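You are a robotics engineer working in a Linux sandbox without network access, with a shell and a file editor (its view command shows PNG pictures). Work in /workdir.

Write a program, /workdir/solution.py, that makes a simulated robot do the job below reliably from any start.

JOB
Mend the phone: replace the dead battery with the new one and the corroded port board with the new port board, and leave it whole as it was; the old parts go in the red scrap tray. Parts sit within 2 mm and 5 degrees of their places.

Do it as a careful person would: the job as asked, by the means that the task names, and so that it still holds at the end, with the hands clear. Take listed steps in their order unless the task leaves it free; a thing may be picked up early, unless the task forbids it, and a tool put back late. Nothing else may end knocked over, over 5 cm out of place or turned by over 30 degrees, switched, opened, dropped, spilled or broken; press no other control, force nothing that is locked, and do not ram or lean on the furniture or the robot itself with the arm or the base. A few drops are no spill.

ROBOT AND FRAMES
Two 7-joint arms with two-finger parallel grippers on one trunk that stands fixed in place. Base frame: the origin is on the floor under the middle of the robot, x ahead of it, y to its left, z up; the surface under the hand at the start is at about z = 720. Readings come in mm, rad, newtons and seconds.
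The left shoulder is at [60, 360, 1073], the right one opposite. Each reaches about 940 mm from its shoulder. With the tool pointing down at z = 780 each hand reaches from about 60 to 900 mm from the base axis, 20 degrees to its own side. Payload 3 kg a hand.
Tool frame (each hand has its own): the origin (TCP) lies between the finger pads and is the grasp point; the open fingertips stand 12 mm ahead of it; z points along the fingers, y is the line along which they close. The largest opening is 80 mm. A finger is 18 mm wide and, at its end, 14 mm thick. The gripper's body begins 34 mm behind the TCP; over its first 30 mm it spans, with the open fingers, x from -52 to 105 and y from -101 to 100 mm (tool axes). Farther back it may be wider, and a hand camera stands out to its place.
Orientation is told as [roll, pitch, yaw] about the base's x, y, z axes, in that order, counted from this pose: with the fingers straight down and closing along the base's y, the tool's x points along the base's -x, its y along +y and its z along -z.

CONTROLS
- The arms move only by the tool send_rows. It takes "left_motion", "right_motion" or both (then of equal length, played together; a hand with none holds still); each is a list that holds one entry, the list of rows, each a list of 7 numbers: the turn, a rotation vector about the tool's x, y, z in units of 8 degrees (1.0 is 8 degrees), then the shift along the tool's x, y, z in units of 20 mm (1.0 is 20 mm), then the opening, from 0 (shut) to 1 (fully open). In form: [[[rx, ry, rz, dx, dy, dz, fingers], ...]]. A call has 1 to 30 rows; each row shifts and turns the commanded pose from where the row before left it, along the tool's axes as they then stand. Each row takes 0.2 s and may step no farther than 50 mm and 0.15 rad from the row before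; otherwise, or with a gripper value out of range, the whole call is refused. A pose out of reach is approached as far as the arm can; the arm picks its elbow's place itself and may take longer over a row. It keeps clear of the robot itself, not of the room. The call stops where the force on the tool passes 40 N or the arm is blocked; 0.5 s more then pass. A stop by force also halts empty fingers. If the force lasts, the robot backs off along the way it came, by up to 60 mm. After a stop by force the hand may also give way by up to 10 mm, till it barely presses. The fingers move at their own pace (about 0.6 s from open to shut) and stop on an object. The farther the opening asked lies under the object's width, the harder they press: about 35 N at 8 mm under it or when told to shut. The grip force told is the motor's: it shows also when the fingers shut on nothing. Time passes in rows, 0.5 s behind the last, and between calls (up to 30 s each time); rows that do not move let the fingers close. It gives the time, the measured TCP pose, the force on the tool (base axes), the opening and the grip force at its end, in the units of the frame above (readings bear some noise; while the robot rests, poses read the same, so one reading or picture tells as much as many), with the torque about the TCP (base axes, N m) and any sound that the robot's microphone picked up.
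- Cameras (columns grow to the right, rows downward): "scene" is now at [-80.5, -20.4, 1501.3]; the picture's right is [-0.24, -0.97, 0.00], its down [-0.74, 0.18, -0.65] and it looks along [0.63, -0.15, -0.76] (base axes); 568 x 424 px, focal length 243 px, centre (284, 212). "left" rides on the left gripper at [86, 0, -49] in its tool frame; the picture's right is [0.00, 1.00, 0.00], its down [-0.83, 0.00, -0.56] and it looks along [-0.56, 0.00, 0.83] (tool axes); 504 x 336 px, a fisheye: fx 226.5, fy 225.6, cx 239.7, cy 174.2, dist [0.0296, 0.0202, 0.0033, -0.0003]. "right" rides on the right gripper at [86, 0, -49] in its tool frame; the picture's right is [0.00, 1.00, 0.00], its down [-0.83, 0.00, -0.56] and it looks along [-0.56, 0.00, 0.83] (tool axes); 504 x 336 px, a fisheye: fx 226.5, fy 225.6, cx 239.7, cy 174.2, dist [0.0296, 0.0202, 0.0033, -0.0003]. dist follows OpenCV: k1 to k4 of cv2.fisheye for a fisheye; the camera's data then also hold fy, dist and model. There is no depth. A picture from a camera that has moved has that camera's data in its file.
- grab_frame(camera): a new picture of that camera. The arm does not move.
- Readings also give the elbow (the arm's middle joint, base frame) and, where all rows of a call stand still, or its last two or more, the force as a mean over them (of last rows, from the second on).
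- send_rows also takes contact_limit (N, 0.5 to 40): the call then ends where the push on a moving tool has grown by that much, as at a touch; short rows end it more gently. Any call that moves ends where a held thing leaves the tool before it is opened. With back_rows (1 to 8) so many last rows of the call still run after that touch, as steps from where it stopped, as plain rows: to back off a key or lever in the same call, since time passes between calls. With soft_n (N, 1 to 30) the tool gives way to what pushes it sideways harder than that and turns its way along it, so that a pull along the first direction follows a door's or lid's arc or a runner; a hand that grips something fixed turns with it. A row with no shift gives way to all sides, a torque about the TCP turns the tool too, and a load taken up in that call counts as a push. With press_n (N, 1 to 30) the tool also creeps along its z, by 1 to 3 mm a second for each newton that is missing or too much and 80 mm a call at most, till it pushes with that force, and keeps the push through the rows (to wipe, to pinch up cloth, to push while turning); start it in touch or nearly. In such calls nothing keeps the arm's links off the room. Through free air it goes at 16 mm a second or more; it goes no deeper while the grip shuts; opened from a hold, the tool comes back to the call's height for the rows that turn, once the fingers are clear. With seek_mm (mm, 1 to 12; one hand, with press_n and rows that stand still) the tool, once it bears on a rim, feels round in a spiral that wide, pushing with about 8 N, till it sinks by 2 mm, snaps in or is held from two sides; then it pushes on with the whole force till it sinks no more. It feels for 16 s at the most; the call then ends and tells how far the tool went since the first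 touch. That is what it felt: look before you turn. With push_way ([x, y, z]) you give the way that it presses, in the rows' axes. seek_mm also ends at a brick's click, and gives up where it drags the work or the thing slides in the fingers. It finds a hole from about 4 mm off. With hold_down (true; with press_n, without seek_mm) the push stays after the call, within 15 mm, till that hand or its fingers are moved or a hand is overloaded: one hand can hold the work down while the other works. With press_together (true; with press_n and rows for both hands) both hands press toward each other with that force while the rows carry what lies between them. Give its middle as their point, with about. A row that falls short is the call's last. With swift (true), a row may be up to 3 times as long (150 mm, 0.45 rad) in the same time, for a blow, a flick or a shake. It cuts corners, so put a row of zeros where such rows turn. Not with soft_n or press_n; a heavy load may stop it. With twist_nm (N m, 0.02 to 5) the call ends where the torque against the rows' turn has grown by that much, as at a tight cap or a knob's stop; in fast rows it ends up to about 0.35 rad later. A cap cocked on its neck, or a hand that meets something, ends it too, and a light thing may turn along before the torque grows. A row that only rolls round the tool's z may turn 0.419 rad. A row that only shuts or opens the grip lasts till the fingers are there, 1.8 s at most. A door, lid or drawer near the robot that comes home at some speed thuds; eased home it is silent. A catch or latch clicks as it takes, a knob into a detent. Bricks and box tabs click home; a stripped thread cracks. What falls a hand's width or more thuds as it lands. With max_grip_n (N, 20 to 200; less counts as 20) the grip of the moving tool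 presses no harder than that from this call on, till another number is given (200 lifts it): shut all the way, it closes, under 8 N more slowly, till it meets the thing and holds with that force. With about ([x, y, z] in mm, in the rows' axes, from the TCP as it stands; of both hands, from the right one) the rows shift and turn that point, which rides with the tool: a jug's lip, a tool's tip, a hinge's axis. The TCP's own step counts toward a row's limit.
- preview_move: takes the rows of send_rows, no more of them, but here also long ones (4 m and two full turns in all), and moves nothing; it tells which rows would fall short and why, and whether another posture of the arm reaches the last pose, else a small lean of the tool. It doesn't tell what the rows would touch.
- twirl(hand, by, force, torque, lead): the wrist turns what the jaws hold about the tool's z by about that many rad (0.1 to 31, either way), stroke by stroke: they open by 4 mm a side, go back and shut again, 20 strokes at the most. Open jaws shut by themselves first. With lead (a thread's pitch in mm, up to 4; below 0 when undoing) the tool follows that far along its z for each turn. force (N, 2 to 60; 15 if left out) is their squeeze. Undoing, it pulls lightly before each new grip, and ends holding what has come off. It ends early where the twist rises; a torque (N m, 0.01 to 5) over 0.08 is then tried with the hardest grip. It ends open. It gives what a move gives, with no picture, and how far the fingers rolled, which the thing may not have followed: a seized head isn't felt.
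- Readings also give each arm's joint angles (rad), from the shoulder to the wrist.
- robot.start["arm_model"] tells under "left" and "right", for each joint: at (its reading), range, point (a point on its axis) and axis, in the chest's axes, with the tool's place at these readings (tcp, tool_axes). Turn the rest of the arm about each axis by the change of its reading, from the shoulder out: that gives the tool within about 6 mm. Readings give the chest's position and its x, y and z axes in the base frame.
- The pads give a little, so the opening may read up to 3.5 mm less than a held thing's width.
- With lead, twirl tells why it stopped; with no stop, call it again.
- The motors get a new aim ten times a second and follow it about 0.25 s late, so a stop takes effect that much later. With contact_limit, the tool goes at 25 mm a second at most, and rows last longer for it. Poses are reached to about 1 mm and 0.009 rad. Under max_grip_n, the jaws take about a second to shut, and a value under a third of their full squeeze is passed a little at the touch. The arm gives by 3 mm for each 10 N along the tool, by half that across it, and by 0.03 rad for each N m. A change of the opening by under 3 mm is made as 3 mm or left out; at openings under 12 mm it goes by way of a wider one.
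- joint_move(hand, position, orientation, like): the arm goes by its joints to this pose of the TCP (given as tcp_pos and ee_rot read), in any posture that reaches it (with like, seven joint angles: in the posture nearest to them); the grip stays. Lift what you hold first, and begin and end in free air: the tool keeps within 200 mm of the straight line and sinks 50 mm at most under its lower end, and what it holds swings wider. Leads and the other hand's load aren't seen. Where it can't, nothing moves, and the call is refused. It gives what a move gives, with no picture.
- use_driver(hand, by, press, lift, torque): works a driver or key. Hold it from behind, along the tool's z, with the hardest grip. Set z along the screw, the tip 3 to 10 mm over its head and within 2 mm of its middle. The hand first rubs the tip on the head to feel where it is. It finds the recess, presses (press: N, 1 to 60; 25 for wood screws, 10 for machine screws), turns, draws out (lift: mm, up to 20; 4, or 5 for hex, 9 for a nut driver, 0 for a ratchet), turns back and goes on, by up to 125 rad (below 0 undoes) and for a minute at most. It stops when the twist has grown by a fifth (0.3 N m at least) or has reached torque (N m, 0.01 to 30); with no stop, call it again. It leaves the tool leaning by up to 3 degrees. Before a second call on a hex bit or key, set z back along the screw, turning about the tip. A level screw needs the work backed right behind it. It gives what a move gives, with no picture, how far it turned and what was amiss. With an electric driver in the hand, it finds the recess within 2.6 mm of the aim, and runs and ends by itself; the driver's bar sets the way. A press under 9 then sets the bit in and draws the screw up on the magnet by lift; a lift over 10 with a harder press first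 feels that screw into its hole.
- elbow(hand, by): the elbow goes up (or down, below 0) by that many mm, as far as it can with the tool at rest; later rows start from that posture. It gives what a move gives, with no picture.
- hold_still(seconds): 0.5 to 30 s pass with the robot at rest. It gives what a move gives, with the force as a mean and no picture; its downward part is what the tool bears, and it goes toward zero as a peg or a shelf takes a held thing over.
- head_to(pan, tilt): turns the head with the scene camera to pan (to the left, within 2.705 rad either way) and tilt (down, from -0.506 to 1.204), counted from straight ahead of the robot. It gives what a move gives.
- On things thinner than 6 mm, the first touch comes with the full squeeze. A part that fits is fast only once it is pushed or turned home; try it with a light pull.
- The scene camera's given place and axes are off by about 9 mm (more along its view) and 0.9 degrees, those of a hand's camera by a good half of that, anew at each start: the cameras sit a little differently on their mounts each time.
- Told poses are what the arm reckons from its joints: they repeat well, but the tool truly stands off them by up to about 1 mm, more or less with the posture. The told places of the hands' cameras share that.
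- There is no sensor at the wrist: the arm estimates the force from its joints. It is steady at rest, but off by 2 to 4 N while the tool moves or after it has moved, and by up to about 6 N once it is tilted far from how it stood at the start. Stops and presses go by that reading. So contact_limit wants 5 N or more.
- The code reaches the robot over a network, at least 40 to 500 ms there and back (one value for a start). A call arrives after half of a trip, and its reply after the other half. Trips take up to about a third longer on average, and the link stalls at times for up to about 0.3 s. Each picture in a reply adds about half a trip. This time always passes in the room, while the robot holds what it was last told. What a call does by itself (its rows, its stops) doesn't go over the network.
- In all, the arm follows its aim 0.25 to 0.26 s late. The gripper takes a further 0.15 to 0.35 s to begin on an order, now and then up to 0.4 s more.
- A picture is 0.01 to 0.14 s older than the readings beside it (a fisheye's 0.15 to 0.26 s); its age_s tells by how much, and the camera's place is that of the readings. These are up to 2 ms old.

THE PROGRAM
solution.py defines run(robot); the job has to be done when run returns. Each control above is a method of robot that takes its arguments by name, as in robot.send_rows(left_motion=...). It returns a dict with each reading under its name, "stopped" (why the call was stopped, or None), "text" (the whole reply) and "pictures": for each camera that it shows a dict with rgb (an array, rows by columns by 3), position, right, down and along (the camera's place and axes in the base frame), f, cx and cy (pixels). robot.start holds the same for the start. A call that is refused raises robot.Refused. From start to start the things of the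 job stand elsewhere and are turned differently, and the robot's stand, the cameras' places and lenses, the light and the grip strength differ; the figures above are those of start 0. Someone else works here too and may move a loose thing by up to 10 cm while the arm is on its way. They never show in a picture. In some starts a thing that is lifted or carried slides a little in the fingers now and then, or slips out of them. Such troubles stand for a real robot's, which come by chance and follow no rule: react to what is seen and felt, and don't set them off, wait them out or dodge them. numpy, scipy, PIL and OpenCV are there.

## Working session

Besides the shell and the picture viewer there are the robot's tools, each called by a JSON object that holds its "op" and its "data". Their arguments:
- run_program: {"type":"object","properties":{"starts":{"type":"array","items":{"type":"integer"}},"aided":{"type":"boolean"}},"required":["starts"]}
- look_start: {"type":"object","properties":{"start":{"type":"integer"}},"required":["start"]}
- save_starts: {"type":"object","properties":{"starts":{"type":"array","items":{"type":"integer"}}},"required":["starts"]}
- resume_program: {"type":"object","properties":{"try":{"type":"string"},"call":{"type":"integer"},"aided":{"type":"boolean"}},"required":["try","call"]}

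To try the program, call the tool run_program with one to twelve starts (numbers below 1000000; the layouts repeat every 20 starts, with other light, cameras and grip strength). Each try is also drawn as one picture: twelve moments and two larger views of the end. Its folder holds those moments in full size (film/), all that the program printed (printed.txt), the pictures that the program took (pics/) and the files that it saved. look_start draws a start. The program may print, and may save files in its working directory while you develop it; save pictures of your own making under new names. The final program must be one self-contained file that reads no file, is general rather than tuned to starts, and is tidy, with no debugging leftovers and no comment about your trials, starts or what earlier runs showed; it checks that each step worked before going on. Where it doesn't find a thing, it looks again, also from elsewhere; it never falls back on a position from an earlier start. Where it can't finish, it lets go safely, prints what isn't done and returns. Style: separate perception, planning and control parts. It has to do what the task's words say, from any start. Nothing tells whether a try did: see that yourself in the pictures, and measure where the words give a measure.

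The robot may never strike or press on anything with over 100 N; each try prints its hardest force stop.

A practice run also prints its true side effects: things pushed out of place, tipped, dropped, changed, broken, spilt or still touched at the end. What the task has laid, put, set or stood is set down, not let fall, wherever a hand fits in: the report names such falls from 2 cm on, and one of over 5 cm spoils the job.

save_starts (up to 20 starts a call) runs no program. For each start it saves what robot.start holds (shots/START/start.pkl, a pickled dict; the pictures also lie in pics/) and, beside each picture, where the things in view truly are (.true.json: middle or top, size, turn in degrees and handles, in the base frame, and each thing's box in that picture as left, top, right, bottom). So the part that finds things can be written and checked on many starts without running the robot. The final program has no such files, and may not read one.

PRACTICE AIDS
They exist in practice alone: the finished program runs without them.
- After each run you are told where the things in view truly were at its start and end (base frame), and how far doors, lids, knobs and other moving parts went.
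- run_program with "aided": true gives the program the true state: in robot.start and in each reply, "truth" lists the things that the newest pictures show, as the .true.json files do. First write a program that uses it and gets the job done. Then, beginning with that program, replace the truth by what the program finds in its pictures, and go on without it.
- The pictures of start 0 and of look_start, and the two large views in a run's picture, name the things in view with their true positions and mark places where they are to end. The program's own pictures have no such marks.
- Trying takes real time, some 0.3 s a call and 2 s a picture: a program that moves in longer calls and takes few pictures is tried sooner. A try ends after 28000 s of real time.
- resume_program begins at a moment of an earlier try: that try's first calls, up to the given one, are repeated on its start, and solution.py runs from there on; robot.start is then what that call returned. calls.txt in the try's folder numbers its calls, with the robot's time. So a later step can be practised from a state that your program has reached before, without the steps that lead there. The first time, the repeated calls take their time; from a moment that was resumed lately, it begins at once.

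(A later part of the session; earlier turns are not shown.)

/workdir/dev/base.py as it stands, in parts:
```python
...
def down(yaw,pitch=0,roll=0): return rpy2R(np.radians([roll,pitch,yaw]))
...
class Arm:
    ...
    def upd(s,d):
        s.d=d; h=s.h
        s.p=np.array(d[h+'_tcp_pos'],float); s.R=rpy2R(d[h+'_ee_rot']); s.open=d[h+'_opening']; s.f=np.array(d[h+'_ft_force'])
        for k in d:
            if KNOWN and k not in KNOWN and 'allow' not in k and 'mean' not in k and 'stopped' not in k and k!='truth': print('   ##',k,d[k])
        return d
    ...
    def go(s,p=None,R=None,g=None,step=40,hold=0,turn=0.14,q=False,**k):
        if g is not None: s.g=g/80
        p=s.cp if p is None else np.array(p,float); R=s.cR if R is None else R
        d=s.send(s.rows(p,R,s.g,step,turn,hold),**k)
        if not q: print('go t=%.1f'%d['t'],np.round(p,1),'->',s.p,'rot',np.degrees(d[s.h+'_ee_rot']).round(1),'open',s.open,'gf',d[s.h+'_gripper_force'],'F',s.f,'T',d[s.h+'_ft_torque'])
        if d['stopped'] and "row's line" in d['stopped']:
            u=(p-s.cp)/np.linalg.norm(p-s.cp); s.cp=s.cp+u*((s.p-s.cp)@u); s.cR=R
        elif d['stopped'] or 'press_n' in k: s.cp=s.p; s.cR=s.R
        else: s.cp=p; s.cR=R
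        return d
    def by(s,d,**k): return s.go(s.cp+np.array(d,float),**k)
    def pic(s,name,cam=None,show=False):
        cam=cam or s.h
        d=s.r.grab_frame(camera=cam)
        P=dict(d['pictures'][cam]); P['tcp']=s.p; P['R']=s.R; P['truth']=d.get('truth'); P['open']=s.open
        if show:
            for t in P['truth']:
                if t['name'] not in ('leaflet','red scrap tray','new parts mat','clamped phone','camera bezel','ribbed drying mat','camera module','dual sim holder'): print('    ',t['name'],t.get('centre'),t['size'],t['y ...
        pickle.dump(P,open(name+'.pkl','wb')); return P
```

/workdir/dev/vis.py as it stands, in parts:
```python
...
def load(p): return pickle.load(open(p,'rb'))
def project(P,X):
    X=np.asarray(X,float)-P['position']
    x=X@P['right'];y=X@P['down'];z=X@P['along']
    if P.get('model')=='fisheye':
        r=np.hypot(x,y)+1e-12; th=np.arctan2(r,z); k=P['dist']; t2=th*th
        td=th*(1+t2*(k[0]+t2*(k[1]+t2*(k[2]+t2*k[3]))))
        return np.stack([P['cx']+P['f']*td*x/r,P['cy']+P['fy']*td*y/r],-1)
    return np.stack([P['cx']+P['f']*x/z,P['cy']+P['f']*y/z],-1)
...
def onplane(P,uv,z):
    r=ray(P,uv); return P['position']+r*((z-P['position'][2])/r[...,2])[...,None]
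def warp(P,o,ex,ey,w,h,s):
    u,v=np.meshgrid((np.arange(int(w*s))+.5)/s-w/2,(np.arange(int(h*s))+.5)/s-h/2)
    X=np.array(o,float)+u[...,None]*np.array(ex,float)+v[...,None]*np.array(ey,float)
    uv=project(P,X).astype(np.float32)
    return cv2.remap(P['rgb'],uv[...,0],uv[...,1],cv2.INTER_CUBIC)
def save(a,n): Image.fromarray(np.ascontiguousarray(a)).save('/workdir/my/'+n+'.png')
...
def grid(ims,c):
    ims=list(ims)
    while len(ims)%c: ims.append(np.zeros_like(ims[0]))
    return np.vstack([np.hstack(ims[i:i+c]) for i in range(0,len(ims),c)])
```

View /workdir/my/a.png

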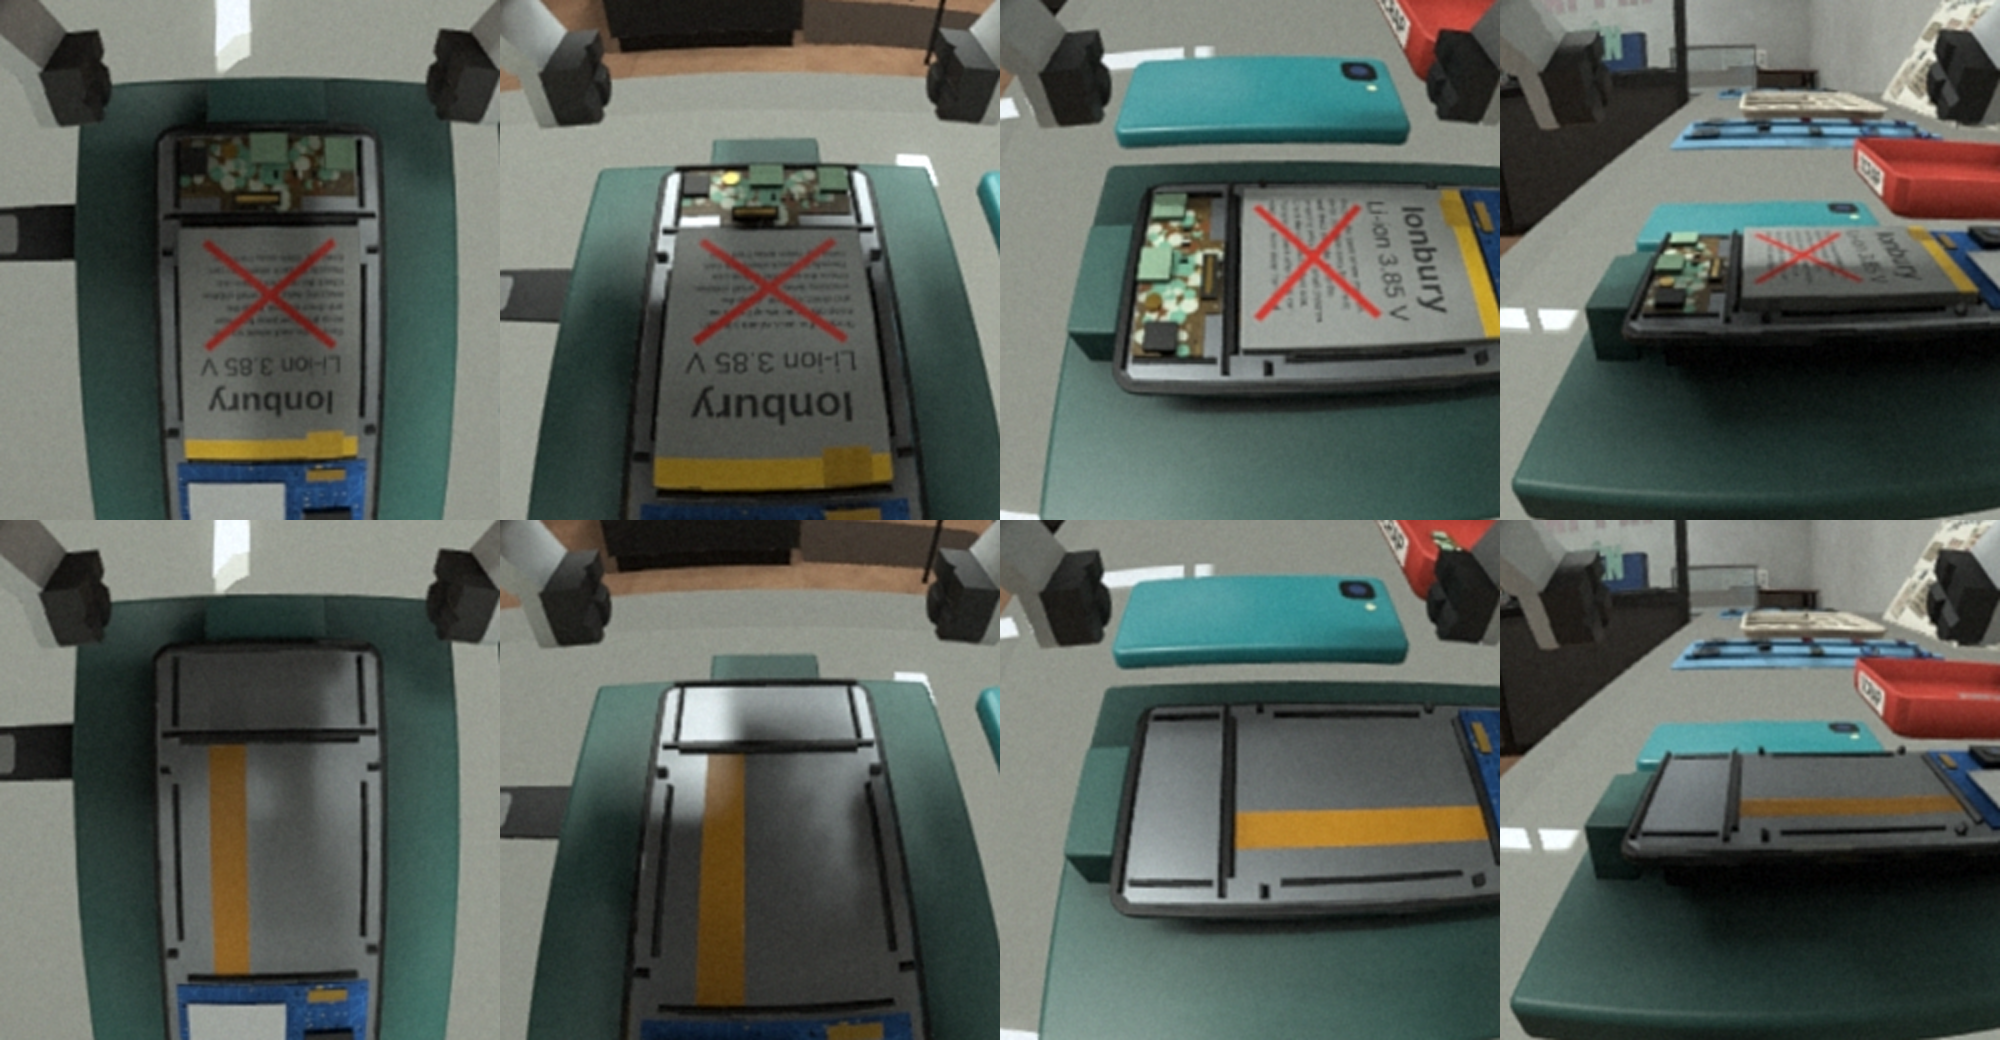

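```bash
cd /workdir; sed -i "s/and 'stopped' not in k and/and 'stop' not in k and/; s/'dual sim holder')/'dual sim holder','charge port board')/; s/,'T',d\[s.h+'_ft_torque'\]//" dev/base.py;  D=runs/007_start0; grep -v "new \|back cov\|stops so\|louds\|coil pl\|charge" $D/printed.txt | cut -c1-160 | sed 's/ T \[.*//' | sed -n '/== bat/,$p'; tail -1 $D/calls.txt
cat > dev/e5.py <<'E'
def tr(a,name,nm='tmp'):
    P=a.pic(nm)
    for t in P['truth']:
        if t['name']==name:
            print('    ',t['name'],t.get('centre'),t['yaw'],t.get('tilt'),t.get('foot_top_z')); return t
def put(a,name,frm,yaw,w,y,dz):
    R=down(90); nm=name.replace(' ','_')
    print('==',name)
    a.go([frm[0],frm[1],800],down(yaw),g=w+10,q=True); a.go([frm[0],frm[1],frm[2]+22],q=True)
    a.go([frm[0],frm[1],frm[2]+12+dz],step=1,contact_limit=5)
    a.go(g=0,hold=3,max_grip_n=20); tr(a,name,nm+'a')
    a.go([frm[0],frm[1],800],step=20,q=True)
    a.go([609.5,y,800],R,q=True); a.go([609.5,y,778],R); tr(a,name,nm+'b')
    a.go([609.5,y,764],R,step=0.5,contact_limit=5); tr(a,name,nm+'c')
    a.go(hold=5,press_n=10);  tr(a,name)
    a.go(g=w+8,hold=2); a.by([0,0,30],q=True); tr(a,name,nm+'d')
    a.go(g=20,hold=2,q=True); a.go([609.5,y,780],R,q=True); a.go([609.5,y,766],R,step=0.5,contact_limit=5)
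    a.go(hold=5,press_n=10); a.go(hold=5,press_n=25); a.go([609.5,y,800],R,q=True); tr(a,name,nm+'e')
def run(robot):
    a=Arm(robot,'right'); b=Arm(robot,'left')
    put(a,'new port board',[410.5,-92,730],110,44,31,1.2)
    put(a,'new battery',[451.5,-167,730],125,44,-12,1.2)
    put(a,'loudspeaker',[520.5,20,720],90,53,31,1) if 0 else None
    put(a,'coil plate',[620.5,-170,720],90,53,-12,1)
    put(a,'back cover',[725.5,10,720],90,60,-18,1)
E
cat dev/base.py dev/e5.py > solution.py
```

```text
== bat
go t=121.2 [610. -12. 777.] -> [610.1 -11.8 777.1] rot [-0.1  0.2 90. ] open 47.0 gf 0.0 F [-0.8  1.1  0.7]
STOP stopped in row 21 (right hand): the force on the tool changed by as much as was asked
go t=126.1 [610. -12. 765.] -> [610.4 -11.9 769.2] rot [ 0.   0.2 90. ] open 47.0 gf 0.0 F [-1.   1.8  1.4]
go t=128.1 [610.  -12.  769.2] -> [609.9 -11.6 769.2] rot [ 0.1  0.2 89.9] open 43.0 gf 20.3 F [-3.5  1.8  1.3]
go t=129.8 [610.  -12.  772.2] -> [610.2 -11.7 772. ] rot [ 0.   0.2 89.9] open 43.0 gf 20.4 F [-0.4  1.9 -0.4]
go t=131.2 [610.  -12.  775.2] -> [610.3 -11.8 774.8] rot [ 0.   0.2 89.9] open 43.0 gf 20.2 F [-0.7  1.7 -1.6]
go t=132.1 [610.  -12.  805.2] -> [610.  -12.  805.2] rot [ 0.1  0.2 90. ] open 43.0 gf 20.4 F [ 0.  -0.4 -1.6]
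     dead battery [611.0, -12.0, 794.0] [44.0, 58.0, 5.0] -180.0 0 [792.0, 797.0]
STOP stopped in row 14 (right hand): the force on the tool changed by as much as was asked
go t=139.0 [ 805. -175.  732.] -> [ 806.  -175.2  737.6] rot [ 0.   0.2 89.9] open 43.0 gf 20.7 F [-0.5  1.   1.8]
go t=140.6 [ 805.  -175.   737.6] -> [ 806.  -175.3  737.5] rot [ 0.   0.2 89.9] open 54.0 gf 0.0 F [-0.4  0.9  1.6]
     dead battery [807.0, -176.0, 726.0] [44.0, 58.0, 5.0] -180.0 0 [724.0, 729.0]
     corroded port board [610.0, 31.0, 757.0] [44.0, 19.0, 3.0] 180.0 0 [756.0, 759.0]
== port
go t=145.2 [610.  31. 777.] -> [610.7  30.4 776.3] rot [ 0.   0.2 89.9] open 48.0 gf 0.0 F [-0.1  2.1  0.3]
STOP stopped in row 16 (right hand): the force on the tool changed by as much as was asked
go t=149.1 [610.  31. 765.] -> [610.5  30.1 769.2] rot [ 0.   0.2 89.9] open 48.0 gf 0.0 F [-0.6  1.   1.1]
go t=151.6 [610.   31.  769.2] -> [610.   30.2 769.1] rot [ 0.1  0.2 90. ] open 43.0 gf 19.8 F [-0.5  0.7  0.7]
go t=153.2 [610.   31.  772.2] -> [610.3  30.1 771.8] rot [ 0.1  0.2 90. ] open 43.0 gf 20.1 F [ 0.2  0.9 -0.8]
go t=154.7 [610.   31.  775.2] -> [610.2  30.1 775.5] rot [ 0.1  0.2 90. ] open 43.0 gf 20.6 F [ 0.5  0.6 -1.4]
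go t=155.6 [610.   31.  805.2] -> [610.7  29.9 805. ] rot [ 0.1  0.2 89.9] open 43.0 gf 20.0 F [ 0.8  1.1 -1.6]
     corroded port board [612.0, 31.0, 794.0] [44.0, 19.0, 3.0] 180.0 0 [792.0, 796.0]
STOP stopped in row 14 (right hand): the force on the tool changed by as much as was asked
go t=162.1 [ 800. -110.  732.] -> [ 801.  -110.6  737.4] rot [ 0.   0.1 89.9] open 43.0 gf 20.5 F [-0.8  0.3  0.9]
go t=163.6 [ 800.  -110.   737.4] -> [ 801.  -110.6  737.4] rot [ 0.   0.1 89.9] open 54.0 gf 0.1 F [-0.7  0.5  0.1]
     dead battery [807.0, -176.0, 726.0] [44.0, 58.0, 5.0] -180.0 0 [724.0, 729.0]
     corroded port board [802.0, -110.0, 726.0] [44.0, 19.0, 3.0] 180.0 0 [724.0, 727.0]
140 185.3 s send_rows
```

```bash
cd /workdir; python3 - <<'E'
s=open('dev/e5.py').read()
s=s.replace("    put(a,'loudspeaker',[520.5,20,720],90,53,31,1) if 0 else None\n","""    a.go([520,20,800],down(0),g=35,q=True); a.go([520,20,734],step=8,q=True); a.go(g=0,hold=4); a.go([480,30,745],q=True); a.go([480,30,734],step=2,q=True); a.go(g=35,hold=3,q=True); a.by([0,0,70],q=True); tr(a,'loudspeaker')
    put(a,'loudspeaker',[480.5,30,720],90,53,31,1)
""")
open('dev/e5.py','w').write(s)
E
cat dev/base.py dev/e5.py > solution.py
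```

```text
(no output)
```

{"op": "resume_program", "data": {"try": "007_start0", "call": 140, "aided": true}}

```text
start 0: the program ran to its end; ended at 366 s after 123 calls; force stops 4, the hardest at 40 N; side effects: none; picture: runs/008_start0/film.png
truly, at the start (base frame, mm): new port board middle [411.0, -92.0, 732.0], turned -160.0 degrees; new battery middle [452.0, -167.0, 732.0], turned -145.0 degrees; back cover middle [610.0, -18.0, 759.0], turned -180.0 degrees; red scrap tray top [805.0, -143.0, 724.0], turned -180.0 degrees; new parts mat middle [435.0, -136.0, 725.0], turned -151.0 degrees; leaflet middle [648.0, -401.0, 853.0], turned -180.0 degrees; clamped phone middle [610.0, -27.0, 740.0], turned -180.0 degrees
truly, at the end (base frame, mm): new port board middle [611.0, 31.0, 757.0], turned 180.0 degrees; new battery middle [611.0, -12.0, 758.0], turned 180.0 degrees; loudspeaker middle [513.0, 22.0, 723.0], turned 177.0 degrees; coil plate middle [611.0, -12.0, 759.0], turned 180.0 degrees; back cover middle [611.0, -18.0, 759.0], turned -180.0 degrees; dead battery middle [807.0, -176.0, 726.0], turned -180.0 degrees; corroded port board middle [802.0, -110.0, 726.0], turned 180.0 degrees; red scrap tray top [805.0, -143.0, 724.0], turned -180.0 degrees; clamped phone middle [611.0, -27.0, 740.0], turned 180.0 degrees; new parts mat middle [435.0, -136.0, 725.0], turned -151.0 degrees; red scrap tray middle [805.0, -143.0, 734.0], turned -180.0 degrees; leaflet middle [648.0, -401.0, 853.0], turned -180.0 degrees; camera bezel middle [1010.0, 67.0, 731.0], turned -168.0 degrees; charge port board middle [1009.0, -118.0, 732.0], turned -12.0 degrees; charge port board middle [1008.0, -183.0, 732.0], turned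 163.0 degrees

go t=319.7 [609.5 -12.  770.2] -> [610.  -11.7 770. ] rot [ 0.2 -0.2 89.8] open 52.4 gf 17.4 F [0.3 1.  7.9]
     coil plate [611.0, -12.0, 760.0] 179.0 0 [757.0, 763.0]
go t=321.9 [610.  -11.7 770. ] -> [610.  -11.6 770.1] rot [ 0.4 -0.2 89.8] open 61.4 gf 0.0 F [0.8 0.9 0.2]
     coil plate [611.0, -12.0, 760.0] 179.0 0 [757.0, 763.0]
STOP stopped in row 6 (right hand): the force on the tool changed by as much as was asked;
go t=329.0 [609.5 -12.  766. ] -> [609.7 -12.3 775.1] rot [-0.1  0.  90.3] open 21.4 gf 0.0 F [0.6 1.6 0.3]
go t=330.8 [609.5 -12.  775.1] -> [609.7 -12.2 774.8] rot [-0.3 -0.1 90.3] open 21.4 gf 0.2 F [-0.2  0.8  9.3]
   ## heard snap
go t=332.7 [609.7 -12.2 774.8] -> [609.7 -12.2 773.7] rot [-0.2  0.  90.3] open 21.6 gf 0.8 F [-9.  -5.  24.8]
     coil plate [611.0, -12.0, 759.0] 180.0 0 [756.0, 762.0]
== back cover
STOP stopped in row 2 (right hand): the force on the tool passed its limit at 40 N (the re
go t=337.5 [725.5  10.  733. ] -> [725.9  10.1 733.6] rot [ 0.2  0.1 89.9] open 70.4 gf 0.1 F [-0.7  1.6 -0.2]
go t=339.6 [725.5  10.  733. ] -> [725.9  10.2 733.4] rot [ 0.2  0.1 89.8] open 59.6 gf 17.5 F [-0.7  1.6 -0.3]
     back cover [727.0, 10.0, 725.0] 180.0 0 [720.0, 729.0]
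go t=343.5 [609.5 -18.  778. ] -> [610.  -17.2 779.3] rot [ 0.1  0.1 89.9] open 59.6 gf 17.2 F [0.1 1.2 0.8]
     back cover [611.0, -17.0, 770.0] 180.0 0 [766.0, 775.0]
STOP stopped in row 21 (right hand): the force on the tool changed by as much as was asked
go t=348.6 [609.5 -18.  764. ] -> [609.7 -17.2 769.2] rot [ 0.2  0.1 89.9] open 59.6 gf 17.7 F [0.1 0.3 1.9]
     back cover [611.0, -17.0, 760.0] 180.0 0 [756.0, 765.0]
go t=350.8 [609.5 -18.  769.2] -> [610.  -17.1 769.1] rot [ 0.2  0.  89.9] open 59.6 gf 17.0 F [-3.  -1.9  9.7]
     back cover [611.0, -17.0, 760.0] 180.0 0 [756.0, 765.0]
go t=353.5 [610.  -17.1 769.1] -> [609.9 -17.3 769.2] rot [ 0.2  0.1 89.9] open 67.6 gf 0.1 F [0.1 0.7 1. ]
     back cover [611.0, -18.0, 760.0] 180.0 0 [756.0, 765.0]
STOP stopped in row 6 (right hand): the force on the tool changed by as much as was asked;
go t=361.2 [609.5 -18.  766. ] -> [609.7 -18.1 776.9] rot [ 0.2  0.1 89.9] open 19.6 gf 0.0 F [0.  0.8 1.6]
go t=363.1 [609.5 -18.  776.9] -> [610.  -18.1 776.7] rot [ 0.1  0.1 89.9] open 19.4 gf 0.0 F [-3.2 -1.4  9.7]
   ## heard snap
go t=364.9 [610.  -18.1 776.7] -> [609.8 -18.5 775.4] rot [ 0.   0.1 89.9] open 19.4 gf 0.0 F [-9.9 -6.2 26.4]
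     back cover [611.0, -18.0, 759.0] -180.0 0 [755.0, 764.0]
```

```bash
cd /workdir; D=$(ls -d runs/*|tail -1); echo $D; cat $D/printed.txt | cut -c1-160 | sed 's/rot \[[^]]*\]//; s/(right hand): the force on the tool//' | head -90
```

```text
runs/008_start0
== new port board
go t=190.7 [410.5 -92.  743.2] -> [409.8 -90.3 742.7]  open 54.0 gf 0.2 F [0.8 0.5 1.6]
go t=192.9 [410.5 -92.  743.2] -> [409.9 -90.4 742.8]  open 43.0 gf 20.4 F [0.9 0.4 1.3]
     new port board [411.0, -92.0, 732.0] -160.0 1 [730.0, 734.0]
go t=197.3 [609.5  31.  778. ] -> [609.2  31.  776.5]  open 43.0 gf 20.4 F [-1.   1.   0.1]
     new port board [610.0, 29.0, 766.0] 180.0 1 [764.0, 768.0]
STOP stopped in row 14  changed by as much as was asked
go t=201.0 [609.5  31.  764. ] -> [609.4  31.2 770.6]  open 43.0 gf 20.1 F [-0.3  1.3  1.5]
     new port board [610.0, 29.0, 759.0] 180.0 1 [758.0, 761.0]
go t=203.1 [609.5  31.  770.6] -> [609.7  31.9 769.2]  open 43.0 gf 20.1 F [-2.   1.9  8.9]
     new port board [611.0, 30.0, 758.0] 180.0 2 [756.0, 760.0]
go t=205.4 [609.7  31.9 769.2] -> [609.7  31.9 769.2]  open 52.0 gf 0.1 F [-0.7  0.8  0.6]
     new port board [611.0, 31.0, 757.0] 180.0 0 [756.0, 759.0]
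STOP stopped in row 14  changed by as much as was asked
go t=213.8 [609.5  31.  766. ] -> [609.3  30.4 771.4]  open 19.1 gf 0.2 F [0.3 0.6 1.4]
go t=215.6 [609.5  31.  771.4] -> [609.4  30.6 771.2]  open 19.1 gf 0.4 F [-2.3 -0.5 10.6]
go t=217.5 [609.4  30.6 771.2] -> [609.5  30.9 770.9]  open 19.1 gf 0.2 F [-8.3 -5.  25.3]
     new port board [611.0, 31.0, 757.0] 180.0 0 [756.0, 759.0]
== new battery
STOP stopped in row 6  changed by as much as was asked;
go t=223.7 [ 451.5 -167.   743.2] -> [ 451.4 -167.7  735. ]  open 54.0 gf 0.1 F [-0.6  0.8 -1.6]
go t=225.9 [ 451.5 -167.   735. ] -> [ 451.4 -167.7  735.1]  open 43.0 gf 20.6 F [-0.7  0.9 -1.8]
     new battery [452.0, -167.0, 732.0] -145.0 0 [730.0, 735.0]
go t=230.4 [609.5 -12.  778. ] -> [609.6 -12.9 778.8]  open 43.0 gf 20.4 F [-0.3  0.2 -0.2]
     new battery [610.0, -12.0, 776.0] -180.0 0 [773.0, 778.0]
STOP stopped in row 22  changed by as much as was asked
go t=235.6 [609.5 -12.  764. ] -> [609.2 -12.6 769.4]  open 43.0 gf 19.8 F [-0.3  0.4  0.6]
     new battery [610.0, -11.0, 766.0] -180.0 0 [764.0, 769.0]
go t=237.7 [609.5 -12.  769.4] -> [609.3 -12.4 769.4]  open 43.0 gf 20.6 F [-3.  -0.1 10.8]
     new battery [610.0, -11.0, 766.0] -180.0 0 [764.0, 769.0]
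go t=240.0 [609.3 -12.4 769.4] -> [609.3 -12.5 769.4]  open 52.0 gf 0.1 F [-0.1  0.8  0.5]
     new battery [611.0, -12.0, 758.0] 180.0 0 [756.0, 760.0]
STOP stopped in row 10  changed by as much as was asked
go t=247.8 [609.5 -12.  766. ] -> [609.3 -12.1 772.5]  open 19.0 gf 0.0 F [-0.2  0.6  1.3]
go t=249.6 [609.5 -12.  772.5] -> [609.5 -12.  772.4]  open 19.0 gf 0.0 F [-3.1 -1.5  9.7]
go t=251.4 [609.5 -12.  772.4] -> [609.5 -11.9 772.4]  open 19.0 gf 0.0 F [-8.9 -5.7 24.8]
     new battery [611.0, -12.0, 758.0] 180.0 0 [756.0, 760.0]
STOP stopped in row 1  passed its limit at 40 N (the re
go t=259.0 [520.  20. 734.] -> [520.7  21.2 732. ]  open 33.2 gf 0.1 F [0.5 0.  1.2]
     loudspeaker [519.0, 22.0, 723.0] 177.0 0 [720.0, 726.0]
== loudspeaker
STOP stopped in row 8  changed by as much as was asked;
go t=271.8 [480.5  30.  733. ] -> [480.4  29.9 737.7]  open 63.0 gf 0.0 F [-1.2  0.6 -0.1]
go t=275.6 [480.5  30.  737.7] -> [480.5  29.9 737.9]  open 0.0 gf 27.5 F [-1.3  0.6 -0.6]
     loudspeaker [513.0, 22.0, 723.0] 177.0 0 [720.0, 726.0]
go t=279.8 [609.5  31.  778. ] -> [608.8  31.8 778.6]  open 0.0 gf 27.3 F [1.9 1.3 0.2]
     loudspeaker [513.0, 22.0, 723.0] 177.0 0 [720.0, 726.0]
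STOP stopped in row 19  changed by as much as was asked
go t=284.6 [609.5  31.  764. ] -> [609.   31.4 771. ]  open 0.0 gf 26.8 F [0.8 0.4 0.3]
     loudspeaker [513.0, 22.0, 723.0] 177.0 0 [720.0, 726.0]
go t=286.6 [609.5  31.  771. ] -> [609.2  31.7 770.7]  open 0.0 gf 27.3 F [-3.  -2.3 10.1]
     loudspeaker [513.0, 22.0, 723.0] 177.0 0 [720.0, 726.0]
go t=289.1 [609.2  31.7 770.7] -> [609.2  31.6 771. ]  open 61.3 gf 0.1 F [ 0.9  0.5 -0.3]
     loudspeaker [513.0, 22.0, 723.0] 177.0 0 [720.0, 726.0]
STOP stopped in row 14  changed by as much as was asked
go t=297.6 [609.5  31.  766. ] -> [609.4  30.7 771.1]  open 21.4 gf 0.0 F [-0.3  0.5  0.1]
go t=299.4 [609.5  31.  771.1] -> [609.9  30.9 770.8]  open 21.2 gf 0.0 F [-3.9 -2.4  9.6]
go t=301.3 [609.9  30.9 770.8] -> [610.   30.9 770.6]  open 21.2 gf 0.0 F [-7.3 -5.  24.7]
     loudspeaker [513.0, 22.0, 723.0] 177.0 0 [720.0, 726.0]
== coil plate
STOP stopped in row 2  passed its limit at 40 N (the re
go t=306.4 [ 620.5 -170.   733. ] -> [ 620.2 -170.3  733.5]  open 62.9 gf 0.1 F [0.7 0.8 0.3]
go t=308.6 [ 620.5 -170.   733. ] -> [ 620.3 -169.8  733.5]  open 52.4 gf 17.1 F [1.  0.7 0.6]
     coil plate [621.0, -170.0, 723.0] -180.0 0 [720.0, 726.0]
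go t=312.6 [609.5 -12.  778. ] -> [610.  -11.8 777.8]  open 52.4 gf 17.4 F [-0.4  1.2  0.3]
     coil plate [611.0, -13.0, 768.0] 179.0 0 [765.0, 771.0]
STOP stopped in row 20  changed by as much as was asked
go t=317.6 [609.5 -12.  764. ] -> [610.  -12.  770.2]  open 52.4 gf 17.7 F [0.4 1.1 1. ]
     coil plate [611.0, -12.0, 760.0] 179.0 0 [757.0, 763.0]
go t=319.7 [609.5 -12.  770.2] -> [610.  -11.7 770. ]  open 52.4 gf 17.4 F [0.3 1.  7.9]
     coil plate [611.0, -12.0, 760.0] 179.0 0 [757.0, 763.0]
go t=321.9 [610.  -11.7 770. ] -> [610.  -11.6 770.1]  open 61.4 gf 0.0 F [0.8 0.9 0.2]
     coil plate [611.0, -12.0, 760.0] 179.0 0 [757.0, 763.0]
STOP stopped in row 6  changed by as much as was asked;
go t=329.0 [609.5 -12.  766. ] -> [609.7 -12.3 775.1]  open 21.4 gf 0.0 F [0.6 1.6 0.3]
go t=330.8 [609.5 -12.  775.1] -> [609.7 -12.2 774.8]  open 21.4 gf 0.2 F [-0.2  0.8  9.3]
   ## heard snap
go t=332.7 [609.7 -12.2 774.8] -> [609.7 -12.2 773.7]  open 21.6 gf 0.8 F [-9.  -5.  24.8]
     coil plate [611.0, -12.0, 759.0] 180.0 0 [756.0, 762.0]
== back cover
STOP stopped in row 2  passed its limit at 40 N (the re
go t=337.5 [725.5  10.  733. ] -> [725.9  10.1 733.6]  open 70.4 gf 0.1 F [-0.7  1.6 -0.2]
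go t=339.6 [725.5  10.  733. ] -> [725.9  10.2 733.4]  open 59.6 gf 17.5 F [-0.7  1.6 -0.3]
     back cover [727.0, 10.0, 725.0] 180.0 0 [720.0, 729.0]
go t=343.5 [609.5 -18.  778. ] -> [610.  -17.2 779.3]  open 59.6 gf 17.2 F [0.1 1.2 0.8]
     back cover [611.0, -17.0, 770.0] 180.0 0 [766.0, 775.0]
STOP stopped in row 21  changed by as much as was asked
go t=348.6 [609.5 -18.  764. ] -> [609.7 -17.2 769.2]  open 59.6 gf 17.7 F [0.1 0.3 1.9]
     back cover [611.0, -17.0, 760.0] 180.0 0 [756.0, 765.0]
go t=350.8 [609.5 -18.  769.2] -> [610.  -17.1 769.1]  open 59.6 gf 17.0 F [-3.  -1.9  9.7]
```

```bash
cd /workdir/dev; cat > cal0.py <<'E'
from vis import *
from scipy.spatial.transform import Rotation as Rot
from scipy.optimize import least_squares
def corr(P,x):
    Q=dict(P); R=P['R']; dR=Rot.from_rotvec(R@np.radians(x[3:6])).as_matrix()
    Q['position']=P['position']+R@x[:3]
    for k in ('right','down','along'): Q[k]=dR@P[k]
    return Q
if __name__=='__main__':
    G=[([load('../runs/007_start0/v1%d.pkl'%i) for i in range(4)],[610,-12,760.2],38,52),
       ([load('../runs/004_start0/bat%s.pkl'%i) for i in ('0','-90')],[452,-167,734.7],34,34),
       ([load('../runs/006_start0/in%s.pkl'%i) for i in (0,2,3,4)],[610,-12,761.6],42,40)]
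    def res(x,sg):
        r=[]
        for Ps,c,w,h in G:
            I=[cv2.GaussianBlur(warp({**corr(P,x),'rgb':P['rgb'].astype(np.float32)},c,[1,0,0],[0,1,0],w+4*sg,h+4*sg,2),(0,0),sg*2) for P in Ps]
            I=[(i-i.mean())/i.std() for i in I]; m=np.mean(I,0)
            r+=[(i-m).ravel() for i in I]
        return np.concatenate(r+[x[3:]*3])
    x=np.zeros(6)
    for sg in (4,2,1,.5):
        def jac(x,sg): return np.stack([(res(x+e*.1,sg)-res(x-e*.1,sg))/.2 for e in np.eye(6)],1)
        o=least_squares(res,x,jac,args=(sg,),max_nfev=20); x=o.x; print(sg,x.round(2),np.sqrt(np.mean(o.fun**2)))
    np.save('x0.npy',x)
E
python3 cal0.py; cat > orth.py <<'E'
from cal0 import *
x=np.load('x0.npy')
def og(f,c,yaw,w,h,s,step=10):
    a=np.radians(yaw); ex=[np.cos(a),np.sin(a),0]; ey=np.array([-np.sin(a),np.cos(a),0])
    im=warp(corr(load('../runs/'+f+'.pkl'),x),c,ex,-ey,w,h,s)
    im=(255*(im/255.)**.7).astype(np.uint8)
    for v in range(-200,201,step):
        X=int((v+w/2)*s);Y=int((h/2-v)*s)
        for u in range(-200,201,step):
            cv2.drawMarker(im,(X,int((h/2-u)*s)),(255,0,255),cv2.MARKER_CROSS,5)
        cv2.putText(im,str(v),(X-10,12),0,.4,(255,255,0));cv2.putText(im,str(v),(0,Y+4),0,.4,(255,255,0))
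    return im
if __name__=='__main__':
    save(grid([og('004_start0/phone-90',[610,-18,763.5],180,70,140,7),og('006_start0/in0',[610,-18,761.6],180,70,140,7),og('007_start0/v10',[610,-18,759.5],180,70,140,7),og('007_start0/v20',[610,-18,756.5],180,70,140,7)],4),'a')
E
python3 orth.py
```

```text
4 [ 5.99  1.3  -8.69  0.36 -0.17 -2.91] 0.6007178271937775
2 [  9.79   6.62 -14.54  -0.44   0.06   1.39] 0.5096039075001745
1 [  7.61   6.06 -10.22  -0.53  -0.06   1.75] 0.4865890516362685
0.5 [ 6.87  5.38 -8.8  -0.75 -0.07  1.82] 0.4779623209749506
```

View /workdir/my/a.png

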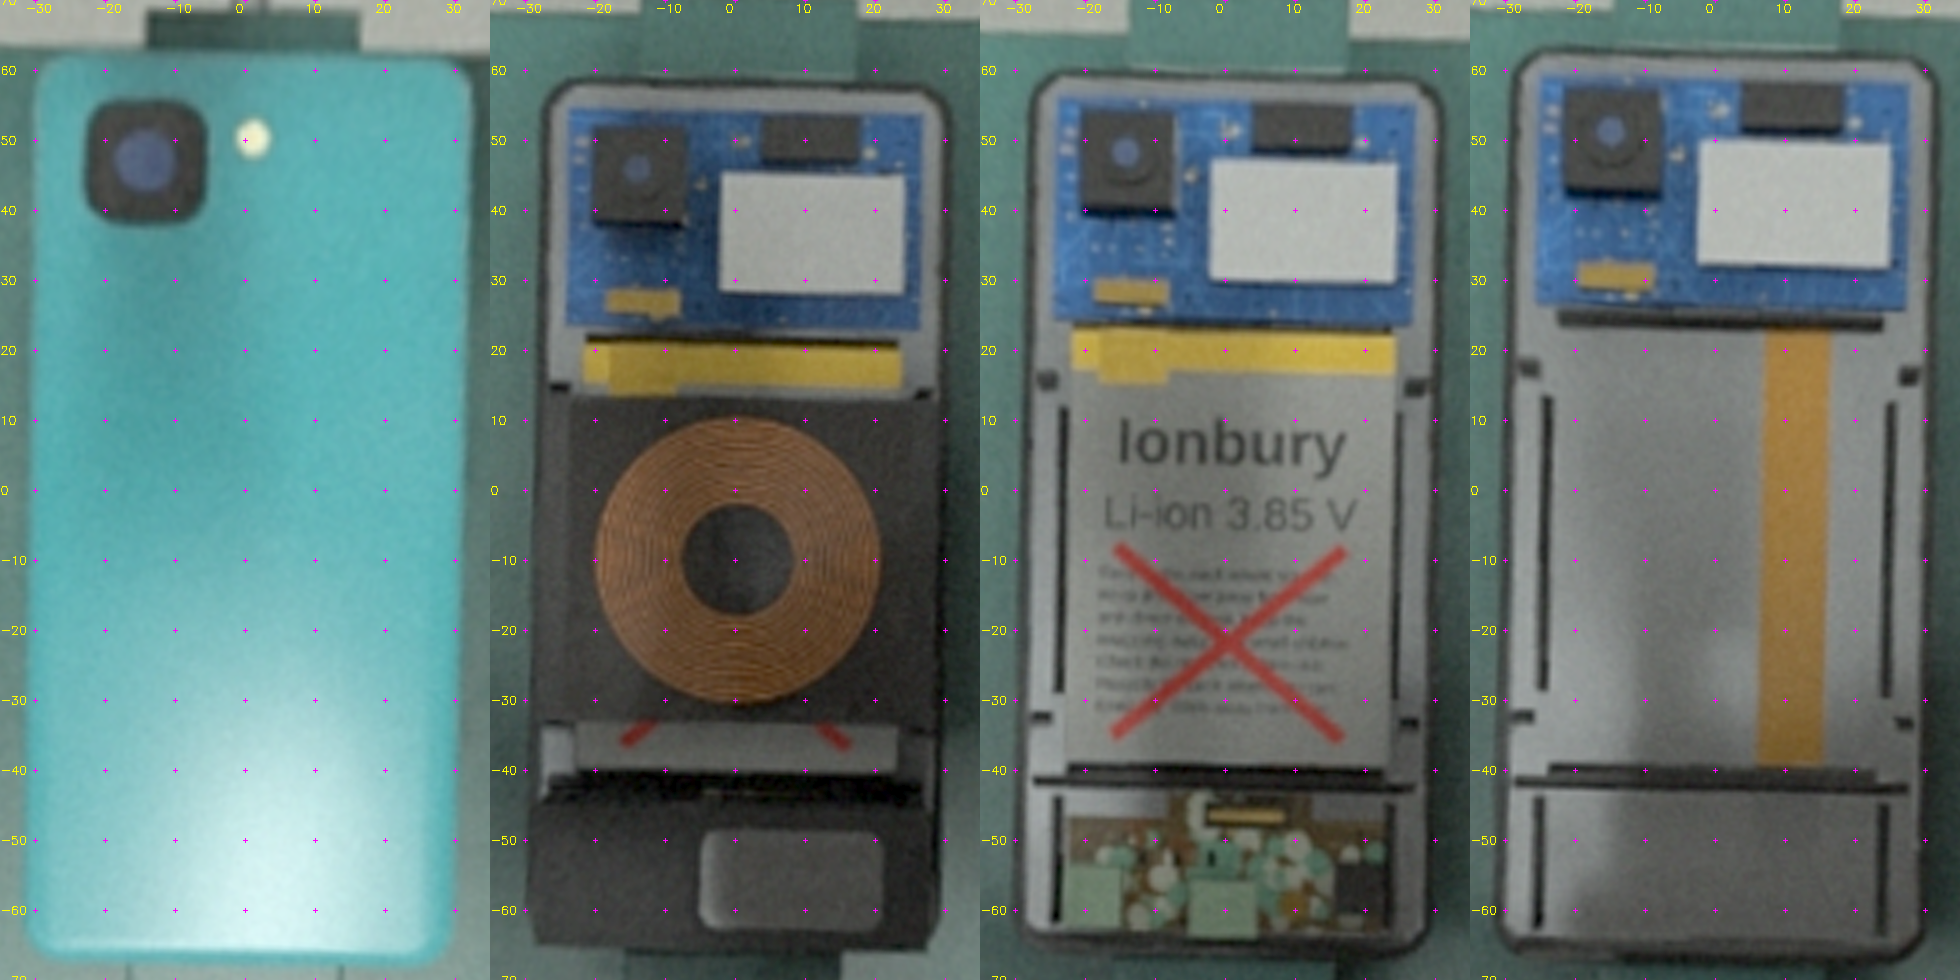

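```bash
cd /workdir/dev; cat > cal1.py <<'E'
from cal0 import *
G=[([load('../runs/007_start0/v1%d.pkl'%i) for i in range(4)],[610,-12,760.2],38,52),
   ([load('../runs/004_start0/bat%s.pkl'%i) for i in ('0','-90')],[452,-167,734.7],34,34),
   ([load('../runs/004_start0/phone%s.pkl'%i) for i in ('0','-90')]+[load('../runs/006_start0/c0.pkl')],[620,-67,763.8],30,20),
   ([load('../runs/006_start0/in%s.pkl'%i) for i in (0,1,2,3,4)],[610,-12,761.6],42,40)]
# ring edge points
pts=[]
for P in G[3][0]:
    a=P['rgb'].astype(float); m=(cv2.GaussianBlur(a[...,0]-a[...,1],(0,0),1.5)>10).astype(np.uint8)
    n,l,st,_=cv2.connectedComponentsWithStats(m); c=project(P,[610,-12,761.6])
    k=min((i for i in range(1,n) if st[i,4]>300),key=lambda i:np.hypot(*(_[i]-c)))
    pts.append(cv2.convexHull(np.argwhere(l==k)[:,::-1].astype(np.float32))[:,0])
def r0(x): return np.concatenate([np.linalg.norm(onplane(corr(P,x),p,761.6)[:,:2]-[610,-12],axis=1)-x[6] for P,p in zip(G[3][0],pts)]+[x[3:6]*2])
o=least_squares(r0,np.r_[np.zeros(6),20],loss='soft_l1',f_scale=.3); print(o.x.round(2),np.std(o.fun)); x=o.x[:6]
def res(x,sg):
    r=[]
    for gi,(Ps,c,w,h) in enumerate(G):
        I=[warp({**corr(P,x),'rgb':P['rgb'].astype(np.float32)},c,[1,0,0],[0,1,0],w,h,2) for P in Ps]
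        I=[i[...,0]-i[...,2] if gi==3 else i.mean(2) for i in I]
        I=[cv2.GaussianBlur(i,(0,0),sg*2)-cv2.GaussianBlur(i,(0,0),sg*6) for i in I]
        I=[(i-i.mean())/i.std() for i in I]; m=np.mean(I,0)
        r+=[(i-m).ravel() for i in I]
    return np.concatenate(r+[x[3:]*3])
for sg in (1,.6):
    def jac(x,sg): return np.stack([(res(x+e*.05,sg)-res(x-e*.05,sg))/.1 for e in np.eye(6)],1)
    o=least_squares(res,x,jac,args=(sg,),max_nfev=20); x=o.x; print(sg,x.round(2),np.sqrt(np.mean(o.fun**2)))
np.save('x0.npy',x)
E
python3 cal1.py; python3 orth.py;  python3 -c "
from orth import *
save(grid([og('004_start0/port0',[411,-92,732.4],-160,60,70,8,5),og('004_start0/bat0',[452,-167,734.6],-145,60,70,8,5),og('004_start0/phone-90',[610,-18,736],180,160,560/3,3),og('007_start0/coild',[621,-170,726],180,60,70,8,5)],4),'b')"
```

```text
[-12.37   1.7   21.55  -0.14  -0.45  -0.79  14.61] 1.891216721325159
1 [-9.8   1.99 14.75 -1.22  0.09  0.15] 0.4878481997093754
0.6 [-8.21  2.22 12.66 -1.33  0.03  0.65] 0.5520120421745116
```

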